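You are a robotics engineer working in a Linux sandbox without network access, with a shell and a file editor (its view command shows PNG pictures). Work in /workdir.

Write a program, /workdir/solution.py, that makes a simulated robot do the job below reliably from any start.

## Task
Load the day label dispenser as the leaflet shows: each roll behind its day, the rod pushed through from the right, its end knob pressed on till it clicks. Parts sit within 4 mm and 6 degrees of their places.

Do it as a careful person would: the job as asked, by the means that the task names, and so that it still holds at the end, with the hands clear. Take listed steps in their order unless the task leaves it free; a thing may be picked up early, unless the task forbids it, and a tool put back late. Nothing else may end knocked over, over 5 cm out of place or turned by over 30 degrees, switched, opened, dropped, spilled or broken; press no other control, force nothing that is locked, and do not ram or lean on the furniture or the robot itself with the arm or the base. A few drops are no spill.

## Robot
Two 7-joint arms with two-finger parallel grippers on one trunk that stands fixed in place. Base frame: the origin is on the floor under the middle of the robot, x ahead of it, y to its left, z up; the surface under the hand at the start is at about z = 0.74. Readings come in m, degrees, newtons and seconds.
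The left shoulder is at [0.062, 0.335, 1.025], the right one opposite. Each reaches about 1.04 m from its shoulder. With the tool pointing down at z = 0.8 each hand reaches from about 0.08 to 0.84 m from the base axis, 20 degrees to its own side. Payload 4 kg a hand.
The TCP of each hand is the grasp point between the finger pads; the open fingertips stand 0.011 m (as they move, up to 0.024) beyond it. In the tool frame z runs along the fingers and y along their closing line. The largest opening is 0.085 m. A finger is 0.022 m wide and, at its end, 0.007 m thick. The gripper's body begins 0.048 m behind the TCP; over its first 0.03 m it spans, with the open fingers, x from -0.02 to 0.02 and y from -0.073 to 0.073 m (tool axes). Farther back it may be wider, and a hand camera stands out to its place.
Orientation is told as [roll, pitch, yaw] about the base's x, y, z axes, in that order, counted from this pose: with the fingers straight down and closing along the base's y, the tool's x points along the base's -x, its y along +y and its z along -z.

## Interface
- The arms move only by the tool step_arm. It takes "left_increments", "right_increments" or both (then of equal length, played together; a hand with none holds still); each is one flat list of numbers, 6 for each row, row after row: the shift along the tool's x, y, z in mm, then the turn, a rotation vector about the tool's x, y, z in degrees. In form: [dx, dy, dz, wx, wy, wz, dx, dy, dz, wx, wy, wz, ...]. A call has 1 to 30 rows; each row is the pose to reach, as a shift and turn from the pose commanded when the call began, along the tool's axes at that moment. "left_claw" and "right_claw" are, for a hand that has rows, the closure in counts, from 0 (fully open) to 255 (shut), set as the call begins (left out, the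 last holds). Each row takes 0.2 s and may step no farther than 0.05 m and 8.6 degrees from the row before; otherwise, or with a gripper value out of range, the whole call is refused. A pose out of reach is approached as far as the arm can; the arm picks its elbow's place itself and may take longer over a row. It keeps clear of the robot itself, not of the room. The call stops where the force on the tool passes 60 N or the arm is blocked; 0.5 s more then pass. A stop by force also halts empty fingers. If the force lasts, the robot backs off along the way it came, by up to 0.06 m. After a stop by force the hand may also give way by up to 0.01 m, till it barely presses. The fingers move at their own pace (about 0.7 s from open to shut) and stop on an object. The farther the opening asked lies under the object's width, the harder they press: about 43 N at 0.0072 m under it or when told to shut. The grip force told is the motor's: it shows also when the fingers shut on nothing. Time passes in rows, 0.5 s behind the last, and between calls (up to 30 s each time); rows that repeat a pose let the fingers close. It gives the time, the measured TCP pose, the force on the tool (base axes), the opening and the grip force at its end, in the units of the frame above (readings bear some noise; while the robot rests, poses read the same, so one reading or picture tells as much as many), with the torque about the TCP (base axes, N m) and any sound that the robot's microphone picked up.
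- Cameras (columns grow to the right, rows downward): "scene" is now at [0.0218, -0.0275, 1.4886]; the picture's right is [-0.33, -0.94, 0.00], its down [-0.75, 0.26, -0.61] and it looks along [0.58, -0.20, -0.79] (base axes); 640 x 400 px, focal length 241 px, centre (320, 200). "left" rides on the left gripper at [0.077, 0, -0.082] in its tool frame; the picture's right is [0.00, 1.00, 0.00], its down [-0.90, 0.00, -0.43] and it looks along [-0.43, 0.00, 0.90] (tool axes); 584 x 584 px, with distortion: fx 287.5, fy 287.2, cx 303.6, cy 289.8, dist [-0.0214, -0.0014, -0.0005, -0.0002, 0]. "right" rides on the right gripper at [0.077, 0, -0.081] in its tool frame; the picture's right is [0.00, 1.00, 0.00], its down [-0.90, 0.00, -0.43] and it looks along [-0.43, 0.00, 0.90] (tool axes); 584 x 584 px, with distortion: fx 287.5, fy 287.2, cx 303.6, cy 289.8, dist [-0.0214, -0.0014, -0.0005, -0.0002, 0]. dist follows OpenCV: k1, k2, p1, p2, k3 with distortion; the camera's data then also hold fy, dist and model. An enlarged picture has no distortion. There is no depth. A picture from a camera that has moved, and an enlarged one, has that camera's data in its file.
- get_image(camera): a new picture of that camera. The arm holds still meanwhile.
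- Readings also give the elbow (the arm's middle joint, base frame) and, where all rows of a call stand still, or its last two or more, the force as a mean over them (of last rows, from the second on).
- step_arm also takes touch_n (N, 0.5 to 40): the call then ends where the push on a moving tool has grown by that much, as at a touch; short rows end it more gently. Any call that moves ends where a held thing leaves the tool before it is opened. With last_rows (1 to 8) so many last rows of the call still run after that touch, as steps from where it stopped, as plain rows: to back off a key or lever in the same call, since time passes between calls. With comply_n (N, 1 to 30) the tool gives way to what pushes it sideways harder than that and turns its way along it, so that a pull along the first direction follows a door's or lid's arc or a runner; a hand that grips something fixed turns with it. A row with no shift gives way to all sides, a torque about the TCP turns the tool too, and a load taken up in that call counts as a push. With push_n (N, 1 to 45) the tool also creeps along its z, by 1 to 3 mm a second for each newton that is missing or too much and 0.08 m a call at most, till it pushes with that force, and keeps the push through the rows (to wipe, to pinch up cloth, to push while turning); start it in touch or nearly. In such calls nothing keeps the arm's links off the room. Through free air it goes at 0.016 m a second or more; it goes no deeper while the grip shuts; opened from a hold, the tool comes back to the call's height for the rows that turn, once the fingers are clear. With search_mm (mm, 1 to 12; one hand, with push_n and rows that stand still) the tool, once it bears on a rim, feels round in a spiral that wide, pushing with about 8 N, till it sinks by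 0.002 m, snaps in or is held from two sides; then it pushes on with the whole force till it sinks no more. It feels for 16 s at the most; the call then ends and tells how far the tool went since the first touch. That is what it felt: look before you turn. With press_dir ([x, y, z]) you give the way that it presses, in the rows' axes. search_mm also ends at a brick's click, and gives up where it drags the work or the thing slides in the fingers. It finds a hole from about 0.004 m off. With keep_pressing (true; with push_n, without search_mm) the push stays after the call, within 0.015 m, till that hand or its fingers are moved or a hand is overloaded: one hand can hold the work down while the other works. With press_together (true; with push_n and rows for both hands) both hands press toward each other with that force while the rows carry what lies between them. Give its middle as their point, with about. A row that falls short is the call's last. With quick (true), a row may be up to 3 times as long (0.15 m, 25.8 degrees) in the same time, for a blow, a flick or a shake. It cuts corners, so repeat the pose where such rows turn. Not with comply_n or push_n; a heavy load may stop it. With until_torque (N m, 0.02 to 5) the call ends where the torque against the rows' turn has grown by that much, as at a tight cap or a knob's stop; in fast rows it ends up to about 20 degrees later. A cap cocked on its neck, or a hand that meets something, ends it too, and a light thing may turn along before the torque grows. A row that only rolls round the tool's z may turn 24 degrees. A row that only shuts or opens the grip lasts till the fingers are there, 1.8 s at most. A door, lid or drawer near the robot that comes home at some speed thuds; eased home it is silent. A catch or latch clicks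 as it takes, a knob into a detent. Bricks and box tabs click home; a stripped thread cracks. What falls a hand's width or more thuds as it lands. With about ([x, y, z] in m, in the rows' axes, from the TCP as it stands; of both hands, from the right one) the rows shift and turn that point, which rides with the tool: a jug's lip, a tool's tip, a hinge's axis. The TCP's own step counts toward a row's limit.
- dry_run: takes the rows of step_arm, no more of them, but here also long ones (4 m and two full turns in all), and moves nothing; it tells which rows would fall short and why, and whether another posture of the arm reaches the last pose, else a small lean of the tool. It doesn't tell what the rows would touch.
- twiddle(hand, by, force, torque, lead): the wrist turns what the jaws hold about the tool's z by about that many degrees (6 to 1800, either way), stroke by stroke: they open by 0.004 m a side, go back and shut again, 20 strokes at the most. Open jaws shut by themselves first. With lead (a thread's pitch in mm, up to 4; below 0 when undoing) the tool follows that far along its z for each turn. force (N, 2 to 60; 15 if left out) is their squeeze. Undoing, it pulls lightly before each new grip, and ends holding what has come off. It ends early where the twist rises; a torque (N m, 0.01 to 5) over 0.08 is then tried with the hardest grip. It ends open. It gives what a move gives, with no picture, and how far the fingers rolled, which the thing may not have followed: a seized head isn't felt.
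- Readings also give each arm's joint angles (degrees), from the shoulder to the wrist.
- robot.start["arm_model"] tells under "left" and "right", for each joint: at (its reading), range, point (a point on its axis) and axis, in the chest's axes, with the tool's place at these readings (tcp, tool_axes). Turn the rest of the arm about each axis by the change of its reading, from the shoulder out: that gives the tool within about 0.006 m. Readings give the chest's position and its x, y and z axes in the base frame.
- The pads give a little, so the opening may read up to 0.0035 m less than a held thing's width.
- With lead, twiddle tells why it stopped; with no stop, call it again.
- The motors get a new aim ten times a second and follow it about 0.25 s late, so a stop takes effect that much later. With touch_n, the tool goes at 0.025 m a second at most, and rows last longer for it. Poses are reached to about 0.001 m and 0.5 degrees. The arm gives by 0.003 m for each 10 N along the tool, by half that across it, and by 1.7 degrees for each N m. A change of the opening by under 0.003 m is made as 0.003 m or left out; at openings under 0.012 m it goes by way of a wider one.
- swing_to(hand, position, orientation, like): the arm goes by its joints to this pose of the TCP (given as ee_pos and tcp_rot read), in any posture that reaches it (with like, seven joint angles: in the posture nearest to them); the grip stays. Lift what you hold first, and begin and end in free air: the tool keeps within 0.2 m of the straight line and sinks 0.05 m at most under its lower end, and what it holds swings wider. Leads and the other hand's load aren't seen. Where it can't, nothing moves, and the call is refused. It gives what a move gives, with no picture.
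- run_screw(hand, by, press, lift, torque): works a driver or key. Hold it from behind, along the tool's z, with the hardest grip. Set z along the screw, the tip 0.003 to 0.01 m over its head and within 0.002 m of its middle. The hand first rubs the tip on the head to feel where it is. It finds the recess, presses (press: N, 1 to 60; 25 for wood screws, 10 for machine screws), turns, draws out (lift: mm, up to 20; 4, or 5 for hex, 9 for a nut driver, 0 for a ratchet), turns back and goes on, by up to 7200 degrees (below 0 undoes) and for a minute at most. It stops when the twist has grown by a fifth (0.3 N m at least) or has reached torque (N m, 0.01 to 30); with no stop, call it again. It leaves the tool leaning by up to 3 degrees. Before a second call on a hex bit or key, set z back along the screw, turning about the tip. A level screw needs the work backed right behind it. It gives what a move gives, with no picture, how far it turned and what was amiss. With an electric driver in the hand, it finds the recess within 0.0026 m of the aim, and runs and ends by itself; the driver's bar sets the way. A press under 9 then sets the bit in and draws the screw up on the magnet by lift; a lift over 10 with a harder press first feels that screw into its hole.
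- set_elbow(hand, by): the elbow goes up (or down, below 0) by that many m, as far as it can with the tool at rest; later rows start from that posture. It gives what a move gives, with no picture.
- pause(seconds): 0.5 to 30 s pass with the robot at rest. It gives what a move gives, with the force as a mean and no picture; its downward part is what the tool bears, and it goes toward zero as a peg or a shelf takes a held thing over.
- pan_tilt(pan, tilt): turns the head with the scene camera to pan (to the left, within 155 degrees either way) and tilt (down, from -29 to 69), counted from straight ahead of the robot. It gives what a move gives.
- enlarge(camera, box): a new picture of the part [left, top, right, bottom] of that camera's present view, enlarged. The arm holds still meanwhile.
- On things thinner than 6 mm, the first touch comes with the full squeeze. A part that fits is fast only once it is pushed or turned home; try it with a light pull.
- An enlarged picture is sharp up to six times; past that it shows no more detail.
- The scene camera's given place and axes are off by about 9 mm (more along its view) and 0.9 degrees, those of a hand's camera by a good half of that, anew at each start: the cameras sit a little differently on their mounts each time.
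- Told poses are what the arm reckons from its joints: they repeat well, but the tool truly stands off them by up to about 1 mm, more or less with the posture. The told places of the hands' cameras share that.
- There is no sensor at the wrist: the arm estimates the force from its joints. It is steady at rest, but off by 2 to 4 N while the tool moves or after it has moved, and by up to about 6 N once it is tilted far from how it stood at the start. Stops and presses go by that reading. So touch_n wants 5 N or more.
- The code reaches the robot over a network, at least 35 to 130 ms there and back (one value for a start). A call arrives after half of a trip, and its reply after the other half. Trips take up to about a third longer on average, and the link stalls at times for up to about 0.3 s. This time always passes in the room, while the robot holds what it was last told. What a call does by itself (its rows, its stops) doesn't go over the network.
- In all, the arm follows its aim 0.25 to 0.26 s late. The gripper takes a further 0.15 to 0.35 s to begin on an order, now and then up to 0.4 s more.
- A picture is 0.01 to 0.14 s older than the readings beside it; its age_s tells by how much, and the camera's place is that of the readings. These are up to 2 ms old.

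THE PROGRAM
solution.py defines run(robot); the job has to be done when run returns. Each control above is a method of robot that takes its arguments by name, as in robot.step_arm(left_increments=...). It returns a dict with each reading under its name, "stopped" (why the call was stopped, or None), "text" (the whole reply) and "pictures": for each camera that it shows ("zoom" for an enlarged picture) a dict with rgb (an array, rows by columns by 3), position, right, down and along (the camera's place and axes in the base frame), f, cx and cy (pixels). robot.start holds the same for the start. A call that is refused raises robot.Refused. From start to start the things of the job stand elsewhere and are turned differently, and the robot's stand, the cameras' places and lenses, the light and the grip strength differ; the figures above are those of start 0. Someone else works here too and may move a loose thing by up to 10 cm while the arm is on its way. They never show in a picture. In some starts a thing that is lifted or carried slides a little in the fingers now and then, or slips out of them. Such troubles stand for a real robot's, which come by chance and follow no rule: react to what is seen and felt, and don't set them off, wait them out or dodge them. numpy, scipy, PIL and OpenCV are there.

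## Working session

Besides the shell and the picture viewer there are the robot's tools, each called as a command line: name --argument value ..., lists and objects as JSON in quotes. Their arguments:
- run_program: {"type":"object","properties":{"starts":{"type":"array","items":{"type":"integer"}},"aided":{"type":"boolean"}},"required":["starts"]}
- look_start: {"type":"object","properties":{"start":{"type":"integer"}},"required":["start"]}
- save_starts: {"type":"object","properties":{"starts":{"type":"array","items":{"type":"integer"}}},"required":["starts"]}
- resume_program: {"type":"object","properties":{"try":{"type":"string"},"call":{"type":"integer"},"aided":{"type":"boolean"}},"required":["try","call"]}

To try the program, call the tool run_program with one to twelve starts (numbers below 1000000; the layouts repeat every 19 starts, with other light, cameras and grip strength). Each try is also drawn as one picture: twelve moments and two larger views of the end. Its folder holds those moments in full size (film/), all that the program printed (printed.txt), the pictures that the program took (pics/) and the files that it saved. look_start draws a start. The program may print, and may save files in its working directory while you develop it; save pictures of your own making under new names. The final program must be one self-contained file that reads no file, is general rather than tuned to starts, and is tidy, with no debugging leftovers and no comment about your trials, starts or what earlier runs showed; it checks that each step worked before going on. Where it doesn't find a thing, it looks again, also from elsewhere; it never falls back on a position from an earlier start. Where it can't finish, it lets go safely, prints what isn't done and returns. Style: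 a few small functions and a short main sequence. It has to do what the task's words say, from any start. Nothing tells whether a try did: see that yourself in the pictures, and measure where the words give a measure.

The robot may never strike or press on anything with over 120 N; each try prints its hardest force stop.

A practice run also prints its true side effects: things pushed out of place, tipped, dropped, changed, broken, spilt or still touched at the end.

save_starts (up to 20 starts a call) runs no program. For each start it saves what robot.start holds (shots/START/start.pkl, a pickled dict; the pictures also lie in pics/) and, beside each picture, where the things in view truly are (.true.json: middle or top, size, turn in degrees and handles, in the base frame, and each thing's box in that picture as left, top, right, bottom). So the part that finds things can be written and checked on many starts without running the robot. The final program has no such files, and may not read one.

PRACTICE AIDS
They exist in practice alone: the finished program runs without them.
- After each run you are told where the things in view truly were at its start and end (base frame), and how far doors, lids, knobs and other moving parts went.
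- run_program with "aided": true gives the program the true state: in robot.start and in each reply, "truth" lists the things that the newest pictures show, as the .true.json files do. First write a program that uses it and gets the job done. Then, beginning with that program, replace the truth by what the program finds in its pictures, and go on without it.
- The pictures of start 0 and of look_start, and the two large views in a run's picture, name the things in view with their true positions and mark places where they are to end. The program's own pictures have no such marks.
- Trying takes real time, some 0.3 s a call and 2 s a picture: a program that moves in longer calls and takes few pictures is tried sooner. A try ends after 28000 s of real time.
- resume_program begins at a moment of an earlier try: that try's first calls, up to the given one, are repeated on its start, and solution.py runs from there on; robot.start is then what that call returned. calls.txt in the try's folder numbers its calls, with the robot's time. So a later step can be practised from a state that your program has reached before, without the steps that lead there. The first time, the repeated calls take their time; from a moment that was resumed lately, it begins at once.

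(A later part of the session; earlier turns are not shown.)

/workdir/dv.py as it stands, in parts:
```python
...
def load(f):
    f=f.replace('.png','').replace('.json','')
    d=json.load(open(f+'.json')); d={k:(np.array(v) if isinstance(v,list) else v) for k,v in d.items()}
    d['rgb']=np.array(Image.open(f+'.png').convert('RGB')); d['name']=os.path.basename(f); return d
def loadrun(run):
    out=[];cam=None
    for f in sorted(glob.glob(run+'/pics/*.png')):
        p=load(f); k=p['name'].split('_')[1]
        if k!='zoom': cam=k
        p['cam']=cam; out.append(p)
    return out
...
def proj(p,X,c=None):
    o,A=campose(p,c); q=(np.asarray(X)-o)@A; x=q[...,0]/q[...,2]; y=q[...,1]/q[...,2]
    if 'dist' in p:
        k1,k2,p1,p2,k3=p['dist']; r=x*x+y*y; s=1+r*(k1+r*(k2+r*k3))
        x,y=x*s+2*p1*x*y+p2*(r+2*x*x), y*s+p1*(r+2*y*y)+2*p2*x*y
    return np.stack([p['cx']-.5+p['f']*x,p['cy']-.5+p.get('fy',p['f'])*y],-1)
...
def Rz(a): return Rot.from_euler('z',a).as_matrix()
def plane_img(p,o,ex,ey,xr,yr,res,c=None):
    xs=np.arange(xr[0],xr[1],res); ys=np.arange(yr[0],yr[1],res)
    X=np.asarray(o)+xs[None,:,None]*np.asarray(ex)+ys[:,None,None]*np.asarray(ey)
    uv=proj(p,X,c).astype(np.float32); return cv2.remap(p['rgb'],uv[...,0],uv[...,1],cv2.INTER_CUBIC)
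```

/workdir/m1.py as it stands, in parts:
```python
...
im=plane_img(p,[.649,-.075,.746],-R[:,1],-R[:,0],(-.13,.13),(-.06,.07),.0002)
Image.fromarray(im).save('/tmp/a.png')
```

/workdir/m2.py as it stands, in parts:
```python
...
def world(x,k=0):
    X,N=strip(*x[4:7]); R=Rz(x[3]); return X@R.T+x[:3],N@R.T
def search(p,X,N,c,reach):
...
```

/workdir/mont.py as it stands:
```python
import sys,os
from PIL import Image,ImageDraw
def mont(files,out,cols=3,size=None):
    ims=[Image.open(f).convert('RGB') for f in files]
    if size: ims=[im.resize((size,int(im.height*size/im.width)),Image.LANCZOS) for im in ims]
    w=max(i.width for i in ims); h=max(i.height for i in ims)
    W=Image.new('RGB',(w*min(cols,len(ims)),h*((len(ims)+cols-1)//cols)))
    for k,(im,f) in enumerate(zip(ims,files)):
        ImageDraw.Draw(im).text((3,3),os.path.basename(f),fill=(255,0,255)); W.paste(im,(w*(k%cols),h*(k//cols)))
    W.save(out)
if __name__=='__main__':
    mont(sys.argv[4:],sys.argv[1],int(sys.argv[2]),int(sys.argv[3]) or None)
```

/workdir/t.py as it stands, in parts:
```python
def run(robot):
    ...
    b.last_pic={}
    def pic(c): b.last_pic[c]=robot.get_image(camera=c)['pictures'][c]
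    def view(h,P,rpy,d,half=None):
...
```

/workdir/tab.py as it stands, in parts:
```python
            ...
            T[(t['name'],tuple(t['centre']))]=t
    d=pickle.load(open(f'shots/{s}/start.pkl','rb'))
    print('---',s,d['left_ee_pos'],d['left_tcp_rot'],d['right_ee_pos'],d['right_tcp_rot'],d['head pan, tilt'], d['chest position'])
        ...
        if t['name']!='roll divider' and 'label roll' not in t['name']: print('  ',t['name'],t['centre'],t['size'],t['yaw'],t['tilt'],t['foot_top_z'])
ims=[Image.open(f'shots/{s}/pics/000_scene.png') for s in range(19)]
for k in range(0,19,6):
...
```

```bash
cd /workdir; cat > m3.py <<'E'
exec(open('m2.py').read().split('res={}')[0])
P3={p['name'][:3]:p for p in loadrun('runs/003_start4')}
L+= [P3[k] for k in ['009','010','013','014','015','018','019','023']]+[load('runs/004_start4/pics/000_left')]
Rr+=[P3[k] for k in ['040','045']]
V=[(p,0) for p in L]+[(p,1) for p in Rr]
res=pickle.load(open('cal4.pkl','rb'))
x=np.r_[res['right'][:7],res['left'][7:],res['right'][7:]]; x[9]=.004
C=lambda y,k:y[7+6*k:13+6*k]
for reach in (8,8,5,3,2,2):
    X,N=world(x); M=[search(p,X,N,C(x,k),reach*min(1.5,max(.4,p['f']/526))) for p,k in V]
    def r(y):
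        X,N=world(y); return np.concatenate([((proj(p,X,C(y,k))-m)*n).sum(1)[ok]*min(1,526/p['f']) for (p,k),(m,n,ok) in zip(V,M)])
    s=least_squares(r,x,loss='cauchy',f_scale=.5,x_scale=1e-3); x=s.x
    print(np.round(x[:3],4),np.degrees(x[3]),np.round(x[4:10]*1000,2),np.round(np.degrees(x[10:13]),3),np.round(x[13:16]*1000,2),np.round(np.degrees(x[16:]),3),'rms',np.sqrt((s.fun**2).mean()),len(s.fun))
X,N=world(x)
for (p,k),(m,n,ok) in zip(V,M):
    e=((proj(p,X,C(x,k))-m)*n).sum(1)[ok]; sh=np.linalg.lstsq(n[ok],e,rcond=None)[0]; print('   ',p['name'],p['f'],ok.sum(),np.round(sh,2),np.round((e-n[ok]@sh).std(),2))
pickle.dump(x,open('cal4b.pkl','wb'))
E
python m3.py
```

```text
[ 0.6079 -0.0704  0.7505] -5.283114454600442 [30.96 27.77 19.19 -0.91 -0.82  6.58] [ 0.132 -0.254  0.267] [ 5.01 -0.19  0.84] [ 0.349  0.227 -0.317] rms 0.38804955565981036 3390
[ 0.6079 -0.0704  0.7505] -5.272706409142315 [30.96 27.77 19.19 -0.96 -0.86  6.59] [ 0.123 -0.242  0.259] [ 5.01 -0.2   0.85] [ 0.348  0.227 -0.326] rms 0.37310558907780467 3386
[ 0.6079 -0.0704  0.7505] -5.272884730536273 [30.96 27.77 19.19 -0.96 -0.86  6.59] [ 0.123 -0.241  0.26 ] [ 5.01 -0.2   0.85] [ 0.348  0.227 -0.326] rms 0.3671146057836587 3385
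[ 0.6079 -0.0704  0.7505] -5.2726559424370025 [30.96 27.77 19.19 -0.96 -0.86  6.59] [ 0.123 -0.241  0.259] [ 5.01 -0.2   0.85] [ 0.348  0.227 -0.326] rms 0.3671105654649426 3385
[ 0.6079 -0.0704  0.7505] -5.27120914772815 [30.96 27.77 19.19 -0.96 -0.87  6.58] [ 0.12  -0.241  0.258] [ 5.01 -0.2   0.84] [ 0.348  0.227 -0.328] rms 0.3702817083893391 3385
[ 0.6079 -0.0704  0.7505] -5.271174365668386 [30.96 27.77 19.19 -0.96 -0.87  6.58] [ 0.12  -0.241  0.258] [ 5.01 -0.2   0.84] [ 0.348  0.227 -0.328] rms 0.3703199986243181 3385
    004_zoom 526.2 140 [-0.22  0.22] 0.16
    008_zoom 527.8 140 [ 0.47 -0.19] 0.19
    011_zoom 507.7 140 [-0.26 -0.  ] 0.16
    015_zoom 526.6 140 [0.1  0.19] 0.17
    018_zoom 526.2 140 [-0.19  0.23] 0.25
    021_zoom 524.4 140 [-0.76  0.12] 0.2
    025_zoom 527.8 140 [-0.14  0.08] 0.2
    028_zoom 526.4 140 [ 0.18 -0.48] 0.2
    031_zoom 526.6 139 [0.31 0.55] 0.25
    009_zoom 525.0 140 [ 0.34 -0.1 ] 0.16
    010_zoom 1362.2 34 [ 1.38 -0.36] 0.17
    013_zoom 521.6 140 [-0.08 -0.03] 0.14
    014_zoom 1362.2 34 [-0.13 -0.58] 0.2
    015_zoom 1364.2 28 [ 0.31 -0.67] 0.24
    018_zoom 498.4 139 [ 0.01 -0.22] 0.2
    019_zoom 1298.9 36 [ 0.05 -0.86] 0.14
    023_zoom 898.4 39 [0.91 2.19] 0.35
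    000_left 287.5 135 [ 0.   -0.25] 0.28
    060_zoom 526.2 140 [ 0.17 -0.36] 0.19
    063_zoom 526.2 140 [-0.19  0.13] 0.19
    066_zoom 517.7 140 [-0.15 -0.14] 0.2
    070_zoom 524.8 140 [-0.11  0.1 ] 0.12
    073_zoom 522.8 140 [-0.06 -0.1 ] 0.13
    076_zoom 522.8 140 [-0.23  0.17] 0.11
    080_zoom 526.2 140 [ 0.2  -0.21] 0.14
    083_zoom 522.6 140 [ 0.25 -0.2 ] 0.12
    086_zoom 526.2 140 [0.06 0.48] 0.19
    040_right 287.5 72 [ 0.07 -0.23] 0.09
    045_right 287.5 69 [0.41 0.48] 0.18
```

```bash
cd /workdir; cat > g0.py <<'E'
from dv import *
import pickle
x=pickle.load(open('cal4b.pkl','rb'))
P4={p['name'][:3]:p for p in loadrun('runs/004_start4')}; P3={p['name'][:3]:p for p in loadrun('runs/003_start4')}
cal=lambda p:x[7:13] if p['cam']=='left' else x[13:19]
def grid(p,o,ex,ey,xr,yr,res=.1,gain=1.,step=5):
    im=plane_img(p,o,np.array(ex),np.array(ey),np.array(xr)/1000,np.array(yr)/1000,res/1000,cal(p))
    im=np.clip(im.astype(float)*gain,0,255).astype(np.uint8)[::-1].copy(); H,W=im.shape[:2]; ov=im.copy()
    for a in range(int(np.ceil(xr[0]/step))*step,int(xr[1]),step):
        u=int(round((a-xr[0])/res)); cv2.line(ov,(u,0),(u,H),(0,255,255),1)
        if a%(2*step)==0: cv2.putText(im,str(a),(u+2,12),0,.4,(255,255,0)); cv2.putText(ov,str(a),(u+2,12),0,.4,(255,255,0))
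    for a in range(int(np.ceil(yr[0]/step))*step,int(yr[1]),step):
        v=H-1-int(round((a-yr[0])/res)); cv2.line(ov,(0,v),(W,v),(0,255,255),1)
        if a%(2*step)==0: cv2.putText(im,str(a),(2,v-2),0,.4,(255,255,0)); cv2.putText(ov,str(a),(2,v-2),0,.4,(255,255,0))
    return cv2.addWeighted(im,.75,ov,.25,0)
def save(ims,cols=2,f='/tmp/a.png'):
    h=max(i.shape[0] for i in ims); w=max(i.shape[1] for i in ims); W=np.zeros((h*((len(ims)+cols-1)//cols),w*cols,3),np.uint8)
    for k,i in enumerate(ims): W[h*(k//cols):h*(k//cols)+i.shape[0],w*(k%cols):w*(k%cols)+i.shape[1]]=i
    Image.fromarray(W).save(f)
E
cat > g1.py <<'E'
from g0 import *
R=Rz(x[3]); ex,ey,ez=R.T; O=np.r_[x[:2],.74]
save([grid(P3['023'],O+.113*ey,ex,ez,(-20,105),(-5,62),.16,1.8),
 grid(P3['014'],O+.107*ey,ex,ez,(-20,105),(-5,62),.16,2.2),
 grid(P3['014'],O+.030*ez,ey,ex,(0,125),(10,100),.16,2),
 grid(P3['019'],O+.030*ez,ey,ex,(0,125),(10,100),.16,2)])
E
python g1.py
```

```text
(no output)
```

View /tmp/a.png

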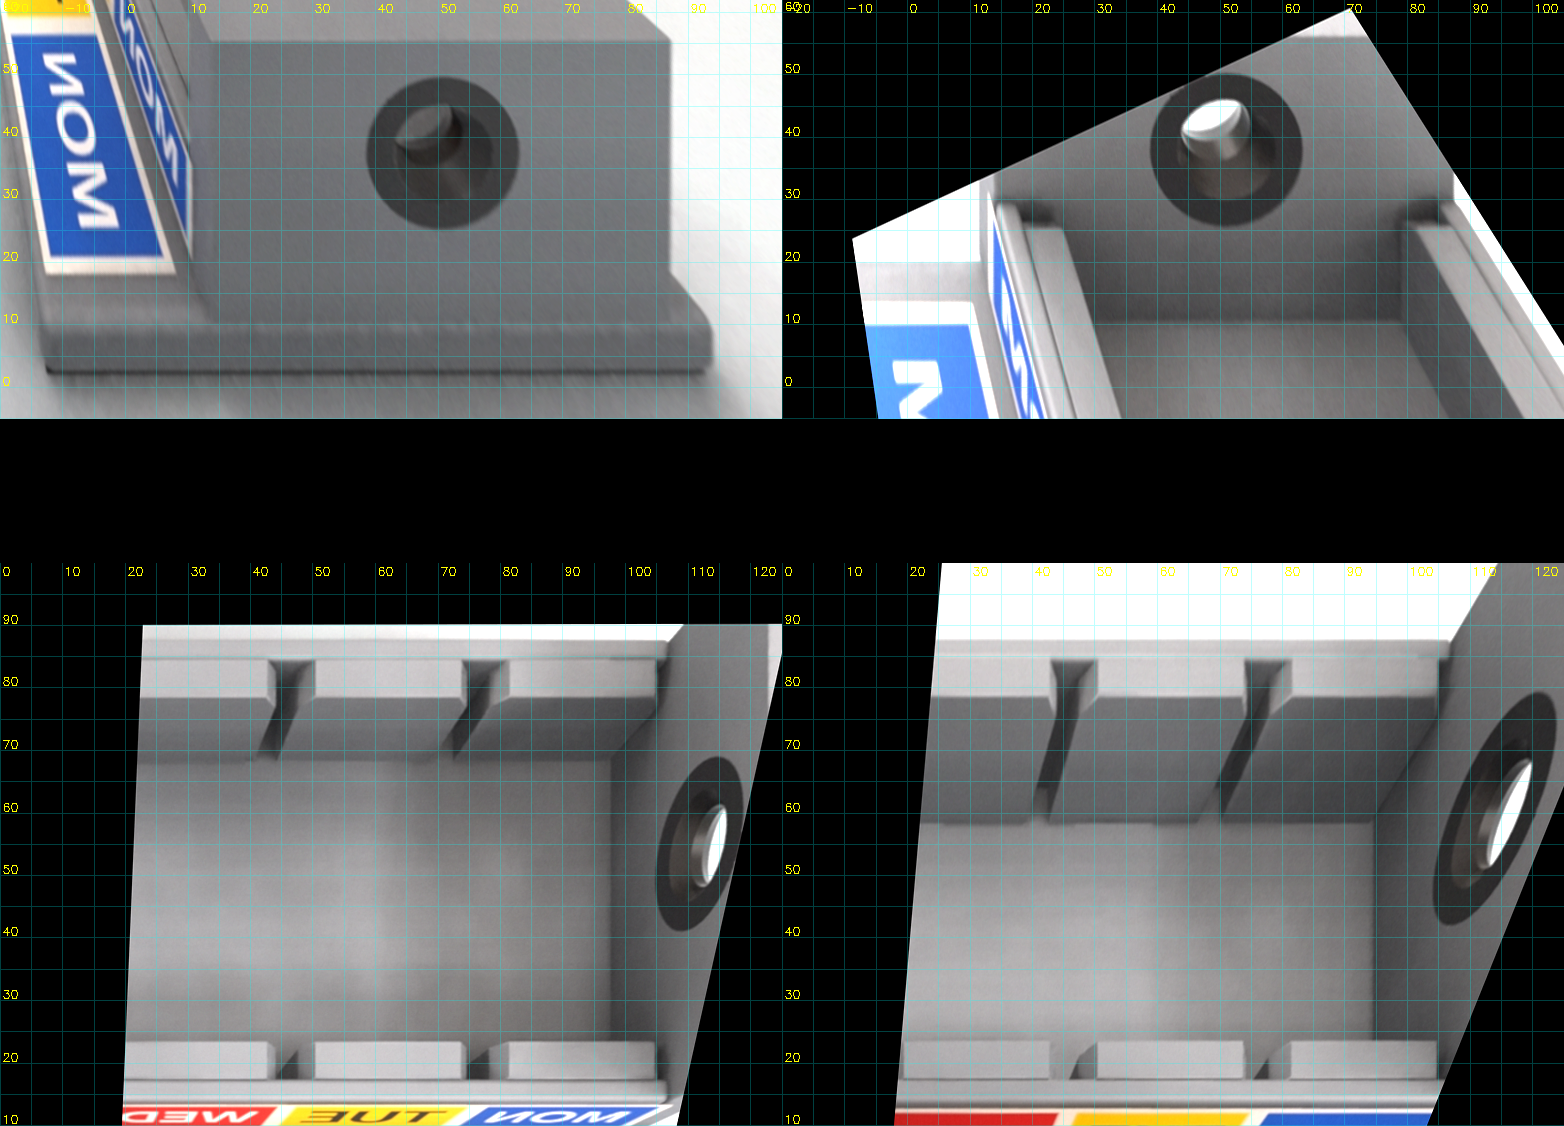

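```bash
cd /workdir; cat > g2.py <<'E'
from g0 import *
R=Rz(np.radians(19.2)); ex,ey,ez=R.T; O=np.r_[.602,-.265,.74]
a=[grid(P4['097'],O+.0015*ey,ex,ez,(-50,50),(-5,90),.2,1.3),
 grid(P4['093'],O+.008*ez,ey,ex,(-50,50),(-50,50),.2,2.),
 grid(P4['090'],O+.084*ez,ey,ex,(-50,50),(-50,50),.2,1.5),
 grid(P4['093'],O+.018*ez,ey,ex,(-50,50),(-50,50),.2,2.)]
R=Rz(np.radians(10)); ex,ey,ez=R.T; O=np.r_[.784,-.349,.74]
a+=[grid(P4['104'],O+.027*ez,ey,ex,(-150,-50),(-40,40),.2,1.3),grid(P4['107'],O+.027*ez,ey,ex,(-150,-50),(-40,40),.2,1.3),
grid(P4['114'],O+.027*ez,ey,ex,(50,150),(-40,40),.2,1.3),grid(P4['117'],O+.027*ez,ey,ex,(50,150),(-40,40),.2,1.3)]
save(a,4)
E
python g2.py
```

```text
(no output)
```

View /tmp/a.png

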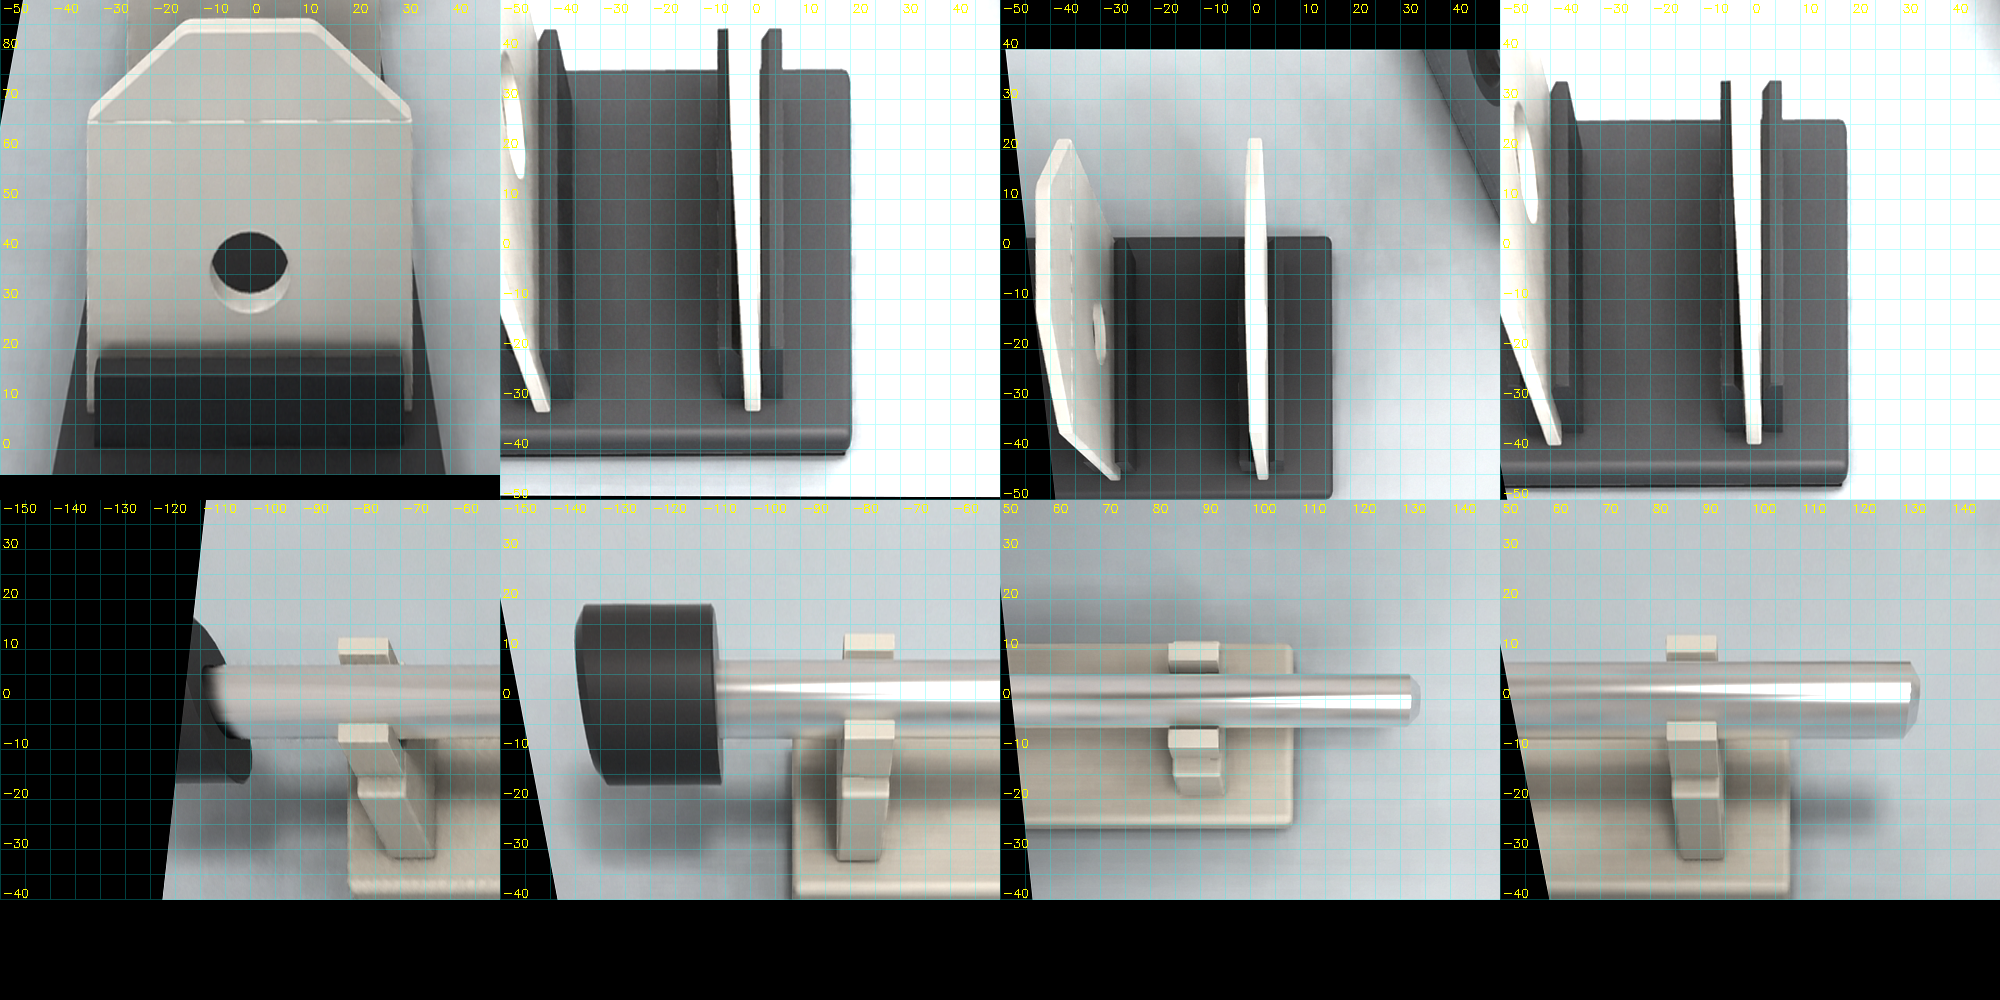

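```bash
cd /workdir; cat > lay.py <<'E'
import json,numpy as np
def things(s):
    T={}
    for c in ['scene','left','right']:
        for t in json.load(open(f'shots/{s}/pics/000_{c}.true.json'))['things']: T[(t['name'],tuple(t['centre']))]=t
    return list(T.values())
def layout(s):
    T=things(s); g=lambda n:[t for t in T if n in t['name']]
    d=g('label dispenser')[0]; yaw=(d['yaw']+90+90)%180-90
    dv=sorted(g('divider'),key=lambda t:-t['centre'][1])
    rl={t['name'][:3]:np.array(t['centre']) for t in g('label roll')}
    a=rl['wed']-rl['tue']; ry=np.degrees(np.arctan2(-a[0],a[1]))
    rod=g('rod')[0]; kn=g('knob')[0]
    return dict(d=np.array(d['centre']),dyaw=yaw,dv=[np.array(t['centre']) for t in dv],vyaw=dv[0]['yaw']+90,rl=rl,ryaw=ry,rod=np.array(rod['centre']),rodyaw=(rod['yaw']+90)%180-90,knob=np.array(kn['centre']),kyaw=kn['yaw'])
E
cat > reach.py <<'E'
from lay import *
S={'L':np.array([.062,.335,1.025]),'R':np.array([.062,-.335,1.025])}
def ax(y): y=np.radians(y); return np.array([np.cos(y),np.sin(y),0]),np.array([-np.sin(y),np.cos(y),0])
def tilt(h,p,yaw,zs,lim=.71):
    ex,ey=ax(yaw)
    for t in range(0,61,5):
        z=ex*np.sin(np.radians(t))-np.array([0,0,np.cos(np.radians(t))])
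        if all(np.linalg.norm(np.r_[p[:2],zz]-.33*z-S[h])<lim for zz in zs): return t
    return 99
days='mon tue wed thu fri sat sun'.split()
for s in range(19):
    l=layout(s); ex,ey=ax(l['dyaw']); c=l['d']+.0105*ex
    print(s,'yaws',l['dyaw'],l['vyaw'],round(l['ryaw']),l['rodyaw'],l['kyaw'])
    for h in 'LR':
        print('  ',h,'pick',[tilt(h,p,l['vyaw'],[.81,.89]) for p in l['dv']],'slot',[tilt(h,c+ey*(2.5-i)*.031,l['dyaw'],[.81,.89]) for i in range(6)],
          'roll',[tilt(h,l['rl'][d],l['ryaw'],[.77,.86]) for d in days],'bay',[tilt(h,c+ey*(3-i)*.031,l['dyaw'],[.77,.86]) for i in range(7)],
          ('rod',tilt(h,l['rod']-.12*ax(l['rodyaw'])[1],l['rodyaw'],[.77,.83]),tilt(h,c-.126*ey,l['dyaw'],[.78])) if h=='R' else ('knob',tilt(h,l['knob'],l['kyaw'],[.76,.83]),tilt(h,c+.126*ey,l['dyaw'],[.78])))
E
python reach.py | tr -d ','
```

```text
0 yaws -4.0 4.0 -7 8.0 -26.0
   L pick [30 55 99 99 99 99] slot [0 0 0 0 0 0] roll [0 0 0 0 0 0 0] bay [0 0 0 0 0 0 0] ('knob' 0 0)
   R pick [0 0 0 0 0 0] slot [0 0 0 0 0 0] roll [0 0 0 0 0 0 0] bay [0 0 0 0 0 0 0] ('rod' 0 0)
1 yaws -11.0 -8.0 -1 22.0 -26.0
   L pick [10 15 25 30 40 55] slot [0 0 0 0 0 0] roll [0 0 0 0 0 0 0] bay [0 0 0 0 0 0 0] ('knob' 0 0)
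   R pick [0 0 0 0 0 0] slot [35 25 20 15 5 0] roll [0 0 25 0 10 0 0] bay [35 30 20 15 10 5 0] ('rod' 5 0)
2 yaws -3.0 -7.0 -2 -2.0 -6.0
   L pick [0 0 5 10 20 30] slot [0 0 0 0 0 0] roll [0 0 0 0 0 0 0] bay [0 0 0 0 0 0 0] ('knob' 0 0)
   R pick [0 0 0 0 0 0] slot [20 15 10 5 0 0] roll [0 0 35 0 15 0 0] bay [20 15 10 5 0 0 0] ('rod' 0 0)
3 yaws -2.0 -6.0 9 9.0 -10.0
   L pick [5 15 20 30 45 99] slot [0 0 0 0 0 0] roll [0 0 0 0 0 0 0] bay [0 0 0 0 0 0 0] ('knob' 0 0)
   R pick [0 0 0 0 0 0] slot [10 5 0 0 0 0] roll [0 0 0 0 0 0 0] bay [10 5 0 0 0 0 0] ('rod' 0 0)
4 yaws -5.0 19.0 0 10.0 -27.0
   L pick [99 99 99 99 99 99] slot [5 5 10 15 15 20] roll [0 0 0 0 0 0 0] bay [0 5 5 10 15 15 20] ('knob' 0 0)
   R pick [0 0 0 0 0 0] slot [5 0 0 0 0 0] roll [0 0 0 0 0 0 0] bay [5 0 0 0 0 0 0] ('rod' 15 0)
5 yaws 3.0 -9.0 7 -18.0 -35.0
   L pick [0 0 0 5 15 25] slot [0 0 0 0 0 0] roll [0 0 0 0 0 0 0] bay [0 0 0 0 0 0 0] ('knob' 0 0)
   R pick [0 0 0 0 0 0] slot [35 30 20 15 10 10] roll [0 0 99 0 25 0 10] bay [40 30 25 20 15 10 5] ('rod' 0 0)
6 yaws -8.0 28.0 -5 9.0 3.0
   L pick [0 0 5 99 99 99] slot [0 0 0 0 0 0] roll [0 0 0 0 0 0 0] bay [0 0 0 0 0 0 0] ('knob' 0 0)
   R pick [0 0 0 0 0 0] slot [15 10 0 0 0 0] roll [0 0 99 0 99 0 25] bay [20 10 0 0 0 0 0] ('rod' 0 0)
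7 yaws -21.0 11.0 -1 -4.0 -36.0
   L pick [0 5 15 25 45 99] slot [0 0 0 0 0 0] roll [0 0 0 0 0 0 0] bay [0 0 0 0 0 0 0] ('knob' 0 0)
   R pick [0 0 0 0 0 0] slot [99 99 99 35 20 10] roll [20 0 99 0 99 0 45] bay [99 99 99 45 25 10 0] ('rod' 5 0)
8 yaws 8.0 30.0 -4 -7.0 17.0
   L pick [99 99 99 99 99 99] slot [5 10 15 20 25 30] roll [0 0 0 0 0 0 0] bay [5 5 10 15 20 25 30] ('knob' 10 0)
   R pick [0 0 0 0 0 0] slot [15 15 15 10 10 10] roll [0 0 25 0 10 0 0] bay [15 15 15 10 10 10 5] ('rod' 0 5)
9 yaws -5.0 -10.0 -2 -6.0 -2.0
   L pick [0 0 0 0 0 5] slot [0 0 0 0 0 0] roll [0 0 0 0 0 0 0] bay [0 0 0 0 0 0 0] ('knob' 0 0)
   R pick [0 0 0 0 0 0] slot [30 20 10 5 0 0] roll [5 0 99 0 99 0 25] bay [30 20 15 5 0 0 0] ('rod' 0 0)
10 yaws 2.0 -4.0 9 0.0 -26.0
   L pick [20 25 35 50 99 99] slot [0 0 0 0 0 0] roll [0 0 0 0 0 0 0] bay [0 0 0 0 0 0 0] ('knob' 0 0)
   R pick [0 0 0 0 0 0] slot [10 5 0 0 0 0] roll [0 0 15 0 5 0 0] bay [10 5 0 0 0 0 0] ('rod' 0 0)
11 yaws -10.0 -26.0 -1 10.0 3.0
   L pick [0 0 0 5 5 10] slot [0 0 0 0 0 0] roll [0 0 0 0 0 0 0] bay [0 0 0 0 0 0 0] ('knob' 0 0)
   R pick [0 0 0 0 0 0] slot [50 35 25 20 10 5] roll [0 0 99 0 30 0 10] bay [99 40 30 20 10 5 0] ('rod' 0 0)
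12 yaws 5.0 14.0 1 10.0 -26.0
   L pick [5 15 25 40 99 99] slot [5 5 10 10 15 15] roll [0 0 0 0 0 0 0] bay [0 5 5 5 10 15 15] ('knob' 20 0)
   R pick [0 0 0 0 0 0] slot [35 35 30 25 20 20] roll [20 0 99 0 55 5 30] bay [40 35 30 25 20 20 15] ('rod' 25 10)
13 yaws 6.0 -2.0 6 13.0 12.0
   L pick [0 0 5 10 20 35] slot [0 0 0 0 0 0] roll [0 0 0 0 0 0 0] bay [0 0 0 0 0 0 0] ('knob' 0 0)
   R pick [0 0 0 0 0 0] slot [5 0 0 0 0 0] roll [0 0 35 0 15 0 0] bay [5 0 0 0 0 0 0] ('rod' 0 0)
14 yaws -3.0 -3.0 4 -4.0 19.0
   L pick [0 0 5 15 25 35] slot [5 5 5 10 15 15] roll [0 0 0 0 0 0 0] bay [0 0 5 5 10 15 15] ('knob' 10 0)
   R pick [0 0 0 0 0 0] slot [20 15 10 5 5 0] roll [5 0 99 0 35 0 20] bay [20 15 10 10 5 0 0] ('rod' 0 0)
15 yaws -7.0 30.0 -2 6.0 -20.0
   L pick [0 10 99 99 99 99] slot [0 0 0 0 0 0] roll [0 0 0 0 0 0 0] bay [0 0 0 0 0 0 0] ('knob' 0 0)
   R pick [0 0 0 0 0 0] slot [35 30 20 15 10 5] roll [5 0 99 0 45 0 20] bay [40 30 20 15 10 5 0] ('rod' 0 0)
16 yaws 25.0 3.0 5 -15.0 -32.0
   L pick [0 0 0 0 0 10] slot [0 0 0 0 5 10] roll [0 0 0 0 0 0 0] bay [0 0 0 0 0 5 10] ('knob' 0 0)
   R pick [0 0 0 0 0 0] slot [20 20 20 15 15 15] roll [5 0 99 0 35 0 20] bay [20 20 15 15 15 15 15] ('rod' 0 10)
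17 yaws 0.0 2.0 3 16.0 -34.0
   L pick [0 0 10 30 99 99] slot [0 0 0 0 0 0] roll [0 0 0 0 0 0 0] bay [0 0 0 0 0 0 0] ('knob' 0 0)
   R pick [0 0 0 0 0 0] slot [0 0 0 0 0 0] roll [0 0 35 0 10 0 0] bay [0 0 0 0 0 0 0] ('rod' 0 0)
18 yaws 6.0 -2.0 5 -10.0 -30.0
   L pick [10 20 30 45 99 99] slot [0 0 0 0 5 10] roll [0 0 0 0 0 0 0] bay [0 0 0 0 0 5 10] ('knob' 0 0)
   R pick [0 0 0 0 0 0] slot [0 0 0 0 0 0] roll [0 0 20 0 5 0 0] bay [0 0 0 0 0 0 0] ('rod' 0 0)
```

```bash
cd /workdir; cat > top.py <<'E'
from dv import *
ims=[]
for s in range(19):
    p=load(f'shots/{s}/pics/000_scene')
    im=plane_img(p,[0,0,.74],np.array([0,-1,0]),np.array([-1,0,0]),(-.9,.9),(-1.25,-.15),.005)
    for y in (-.6,-.3,0,.3,.6): cv2.line(im,(int((.9-y)/.005),0),(int((.9-y)/.005),300),(255,255,0),1)
    for x in (.3,.6,.9): cv2.line(im,(0,int((1.25-x)/.005)),(400,int((1.25-x)/.005)),(255,255,0),1)
    cv2.putText(im,str(s),(5,20),0,.7,(255,0,0),2); ims.append(im)
ims.append(ims[0]*0)
Image.fromarray(np.vstack([np.hstack(ims[i*5:i*5+5]) for i in range(4)])).save('/tmp/a.png')
import pickle
for s in range(19):
    d=pickle.load(open(f'shots/{s}/start.pkl','rb')); print(s,d['left_joint angles'],d['right_joint angles'],d['right_elbow'],np.round(d['pictures']['left']['f']),d['pictures']['scene']['f'],d['pictures']['left']['dist'][:2])
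E
python top.py
```

```text
0 [18.3, 23.6, -21.8, 78.1, 8.7, 79.9, 140.0] [28.4, 25.7, 52.0, 90.9, -20.8, 73.6, -153.2] [0.228, -0.2481, 1.4019] 288.0 240.9 [-0.0214 -0.0014]
1 [-13.0, 25.2, -39.7, 85.5, 16.2, 75.3, 151.6] [10.0, 20.4, -28.0, 79.8, 9.5, 82.0, 142.2] [0.203, -0.3109, 1.4199] 288.0 294.4 [-0.0214 -0.0014]
2 [-30.7, 28.3, -62.5, 87.6, 25.3, 79.5, 146.3] [15.4, 21.5, -23.6, 74.7, 8.5, 85.4, 141.7] [0.2083, -0.2951, 1.417] 288.0 249.5 [-0.0214 -0.0014]
3 [-2.5, 13.0, -30.4, 88.9, 6.6, 79.9, 151.5] [-26.5, 32.1, -66.4, 82.0, 29.3, 84.6, 140.8] [0.252, -0.4361, 1.384] 288.0 291.1 [-0.0214 -0.0014]
4 [3.9, 28.4, -26.8, 76.4, 12.7, 78.1, 149.4] [-41.8, 34.7, -82.7, 87.3, 34.4, 88.0, 139.4] [0.2272, -0.4939, 1.3741] 288.0 280.5 [-0.0214 -0.0014]
5 [-48.9, 25.2, -76.6, 86.7, 24.5, 87.3, 152.4] [34.9, 16.7, -9.9, 86.8, 3.1, 76.6, 134.8] [0.162, -0.2659, 1.4281] 288.0 246.8 [-0.0214 -0.0014]
6 [-37.6, 25.0, -66.8, 84.7, 23.1, 85.3, 150.9] [12.9, 36.5, -28.7, 67.3, 16.8, 80.1, 140.4] [0.3029, -0.2811, 1.365] 288.0 325.8 [-0.0214 -0.0014]
7 [-45.8, 29.4, -77.1, 91.1, 28.9, 82.7, 146.5] [43.5, 16.2, 0.9, 79.8, -0.3, 84.0, 137.4] [0.1491, -0.2528, 1.4289] 288.0 260.9 [-0.0214 -0.0014]
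8 [0.2, 30.2, -33.2, 78.7, 16.5, 75.9, 146.2] [-10.8, 17.7, -46.2, 87.2, 12.8, 80.6, 143.9] [0.18, -0.3601, 1.427] 288.0 278.4 [-0.0214 -0.0014]
9 [-52.6, 26.0, -80.5, 87.4, 25.4, 88.1, 152.2] [37.3, 18.0, -7.8, 88.2, 2.7, 73.9, 134.6] [0.166, -0.2561, 1.4251] 288.0 281.2 [-0.0214 -0.0014]
10 [-3.4, 18.3, -20.9, 80.2, 6.5, 82.6, 162.7] [-14.1, 15.2, -46.4, 87.6, 11.0, 81.8, 147.2] [0.1609, -0.363, 1.432] 288.0 262.4 [-0.0214 -0.0014]
11 [17.6, 20.6, 35.4, 87.9, -12.0, 75.3, -160.8] [18.5, 22.2, -20.3, 76.0, 7.6, 83.1, 141.7] [0.2108, -0.2861, 1.4151] 288.0 255.5 [-0.0214 -0.0014]
12 [-35.2, 25.4, -65.6, 83.0, 23.1, 86.2, 150.2] [-4.7, 34.1, -43.1, 80.8, 23.5, 74.2, 140.2] [0.291, -0.3559, 1.3761] 288.0 261.2 [-0.0214 -0.0014]
13 [-24.3, 22.4, -50.4, 81.7, 17.2, 83.8, 154.2] [-7.6, 32.9, -44.3, 82.7, 23.3, 73.8, 141.6] [0.2821, -0.367, 1.3808] 288.0 244.5 [-0.0214 -0.0014]
14 [-11.5, 21.7, -32.3, 88.3, 11.9, 73.4, 157.7] [-13.9, 31.5, -50.2, 82.9, 24.3, 76.9, 142.4] [0.2671, -0.3891, 1.386] 288.0 278.1 [-0.0214 -0.0014]
15 [36.6, 29.3, 68.5, 78.4, -27.3, 89.9, -151.1] [-8.2, 31.7, -47.2, 76.4, 22.9, 81.6, 142.1] [0.2733, -0.3681, 1.3851] 288.0 325.4 [-0.0214 -0.0014]
16 [-38.6, 26.2, -62.7, 80.9, 23.2, 86.7, 157.1] [20.5, 26.5, -21.2, 82.0, 9.9, 73.2, 137.8] [0.2361, -0.2699, 1.4021] 288.0 320.0 [-0.0214 -0.0014]
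17 [-31.8, 22.1, -56.7, 84.4, 18.4, 83.5, 154.9] [-1.9, 33.4, -40.6, 77.5, 21.5, 76.7, 141.2] [0.288, -0.344, 1.3781] 288.0 274.4 [-0.0214 -0.0014]
18 [-11.9, 26.6, -40.0, 86.1, 17.4, 73.7, 150.0] [-9.8, 17.3, -45.1, 85.0, 12.2, 82.8, 144.4] [0.1781, -0.3582, 1.4279] 288.0 256.2 [-0.0214 -0.0014]
```

View /tmp/a.png

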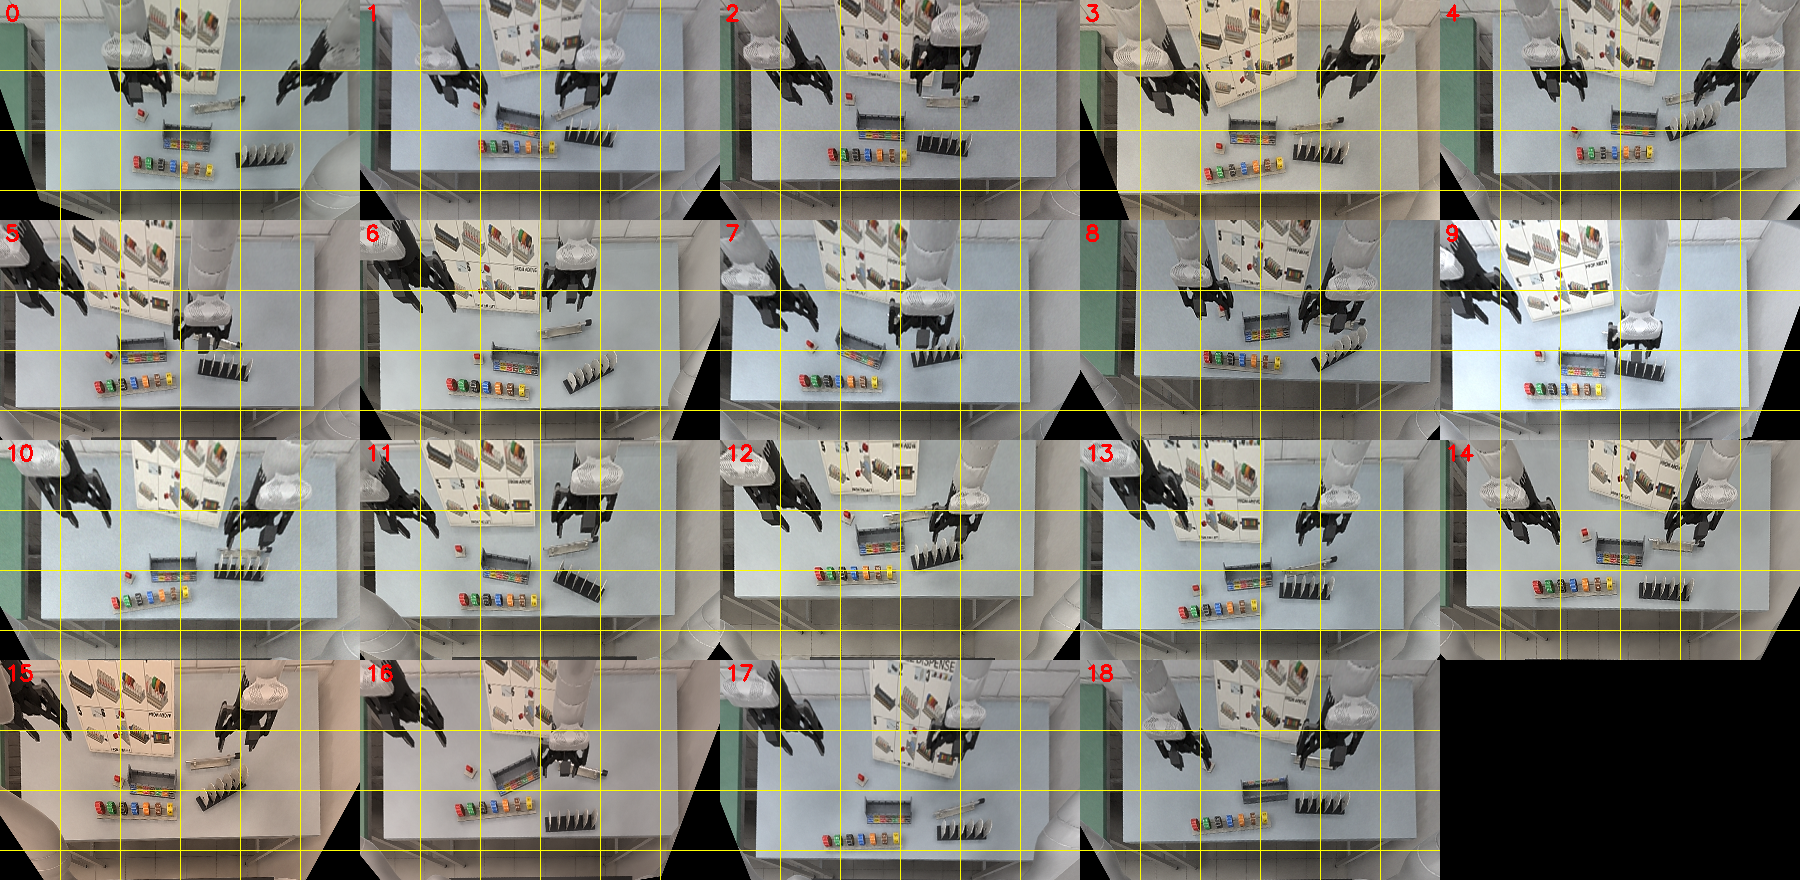

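look_start --start 18

```text
clock: 0.0
left_ee_pos: [0.4978, 0.2181, 1.0068]
left_tcp_rot: [0.0, 0.0, 0.0]
left_wrist_force: [0.0, 0.0, 0.0]
left_wrist_torque: [0.0, 0.0, 0.0]
left_opening: 0.0853
left_gripper_force: 0.0
left_joint angles: [-11.9, 26.6, -40.0, 86.1, 17.4, 73.7, 150.0]
left_elbow: [0.2391, 0.375, 1.4031]
right_ee_pos: [0.4272, -0.1709, 1.0798]
right_tcp_rot: [0.0, 0.1, -0.1]
right_wrist_force: [0.0, 0.0, 0.0]
right_wrist_torque: [0.0, 0.0, 0.0]
right_opening: 0.0853
right_gripper_force: 0.0
right_joint angles: [-9.8, 17.3, -45.1, 85.0, 12.2, 82.8, 144.4]
right_elbow: [0.1781, -0.3582, 1.4279]
chest position: [0.0001, -0.0, 1.0248]
chest axes: [[1.0, 0.0, 0.0], [0.0, 1.0, 0.0], [0.0, 0.0, 1.0]]
head pan, tilt: [-7.4, 53.5]
pictures: runs/005_start18/pics/000_scene.png, runs/005_start18/pics/000_right.png, runs/005_start18/pics/000_left.png
```

```bash
cd /workdir; python mont.py /tmp/a.png 3 0 runs/005_start18/pics/000_scene.png shots/18/pics/000_right.png shots/18/pics/000_left.png
```

```text
(no output)
```

View /tmp/a.png

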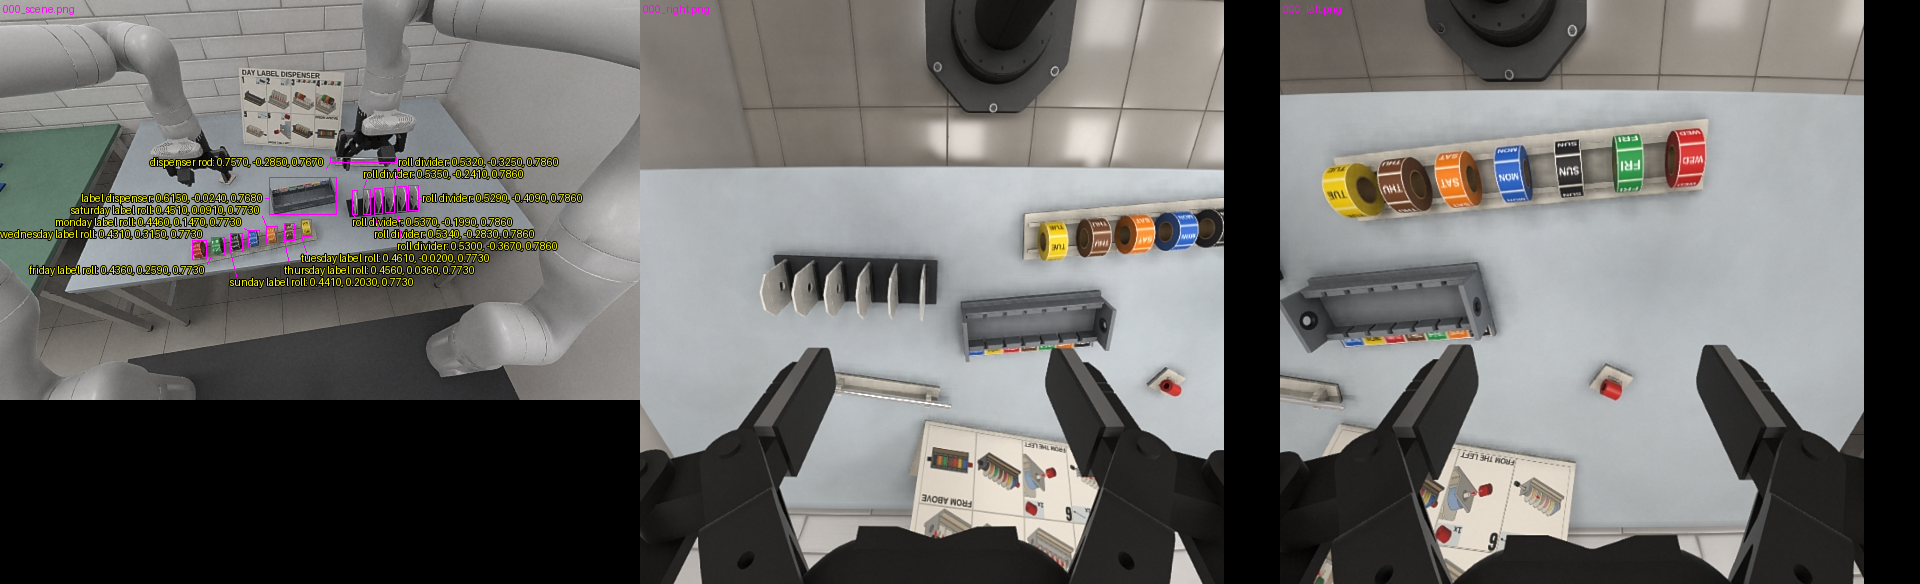

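```bash
cd /workdir; cat > col.py <<'E'
from dv import *
from lay import *
days='mon tue wed thu fri sat sun'.split()
np.set_printoptions(precision=2,suppress=True,linewidth=200)
A={}
for s in range(19):
  l=layout(s)
  for c in ('left','right'):
    p=load(f'shots/{s}/pics/000_{c}'); im=p['rgb'].astype(float)
    g=np.stack(np.meshgrid(np.arange(.45,.8,.01),np.arange(-.6,.6,.01),[.74]),-1).reshape(-1,3); uv=proj(p,g); ok=(uv>0).all(1)&(uv[:,0]<583)&(uv[:,1]<340)
    tab=np.median(im[uv[ok,1].astype(int),uv[ok,0].astype(int)],0); A.setdefault('table',[]).append(tab)
    def samp(name,X,r,q=50):
        u,v=proj(p,X).round().astype(int)
        if 10<u<574 and 10<v<340:
            px=im[v-r:v+r+1,u-r:u+r+1].reshape(-1,3); px=px[px.min(1)<=np.percentile(px.min(1),q)] if name!='tue' else px[px[:,0]-px[:,2]>=np.median(px[:,0]-px[:,2])]
            A.setdefault(name,[]).append(np.median(px,0)/tab)
    for d in days: samp(d,l['rl'][d]+[0,0,.02],6)
    samp('knob',l['knob'],3); samp('floor',l['d']+[.01,0,-.018],3)
    for k in (1,3): samp('stand',(l['dv'][k]+l['dv'][k+1])/2-[0,0,.038],2)
for k,v in A.items():
    v=np.array(v); hsv=cv2.cvtColor((v[None]/ (255 if k=='table' else 1)).astype(np.float32),cv2.COLOR_RGB2HSV)[0]; hsv[:,0]=(hsv[:,0]+60)%360-60
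    print(k,len(v),np.median(v,0),'hsv lo',hsv.min(0),'med',np.median(hsv,0),'hi',hsv.max(0))
E
python col.py
```

```text
table 38 [166.  170.  168.5] hsv lo [15.    0.01  0.42] med [189.29   0.04   0.68] hi [221.54   0.14   0.8 ]
mon 30 [0.36 0.61 1.1 ] hsv lo [217.79   0.47   0.55] med [220.     0.68   1.1 ] hi [231.17   0.75   1.28]
tue 37 [1.4  1.17 0.26] hsv lo [45.87  0.08  0.92] med [48.22  0.81  1.4 ] hi [58.11  0.92  1.65]
wed 19 [1.18 0.34 0.32] hsv lo [0.18 0.6  0.52] med [0.88 0.73 1.18] hi [16.82  0.78  1.33]
thu 34 [0.7  0.46 0.31] hsv lo [18.99  0.41  0.46] med [20.73  0.54  0.7 ] hi [42.63  0.63  0.86]
fri 21 [0.35 0.86 0.47] hsv lo [99.16  0.34  0.44] med [132.31   0.6    0.86] hi [135.22   0.68   0.98]
sat 31 [1.39 0.77 0.27] hsv lo [17.36  0.63  0.76] med [25.71  0.77  1.39] hi [28.64  0.88  1.58]
sun 24 [0.35 0.34 0.32] hsv lo [-48.33   0.     0.26] med [19.63  0.07  0.35] hi [80.62  0.12  0.55]
floor 28 [0.66 0.67 0.68] hsv lo [-53.26   0.     0.5 ] med [237.95   0.02   0.68] hi [287.53   0.06   0.81]
stand 43 [0.28 0.27 0.27] hsv lo [-50.64   0.01   0.2 ] med [28.96  0.06  0.28] hi [287.83   0.12   1.06]
knob 10 [1.03 0.27 0.24] hsv lo [1.23 0.71 0.86] med [2.08 0.75 1.03] hi [2.87 0.78 1.13]
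```

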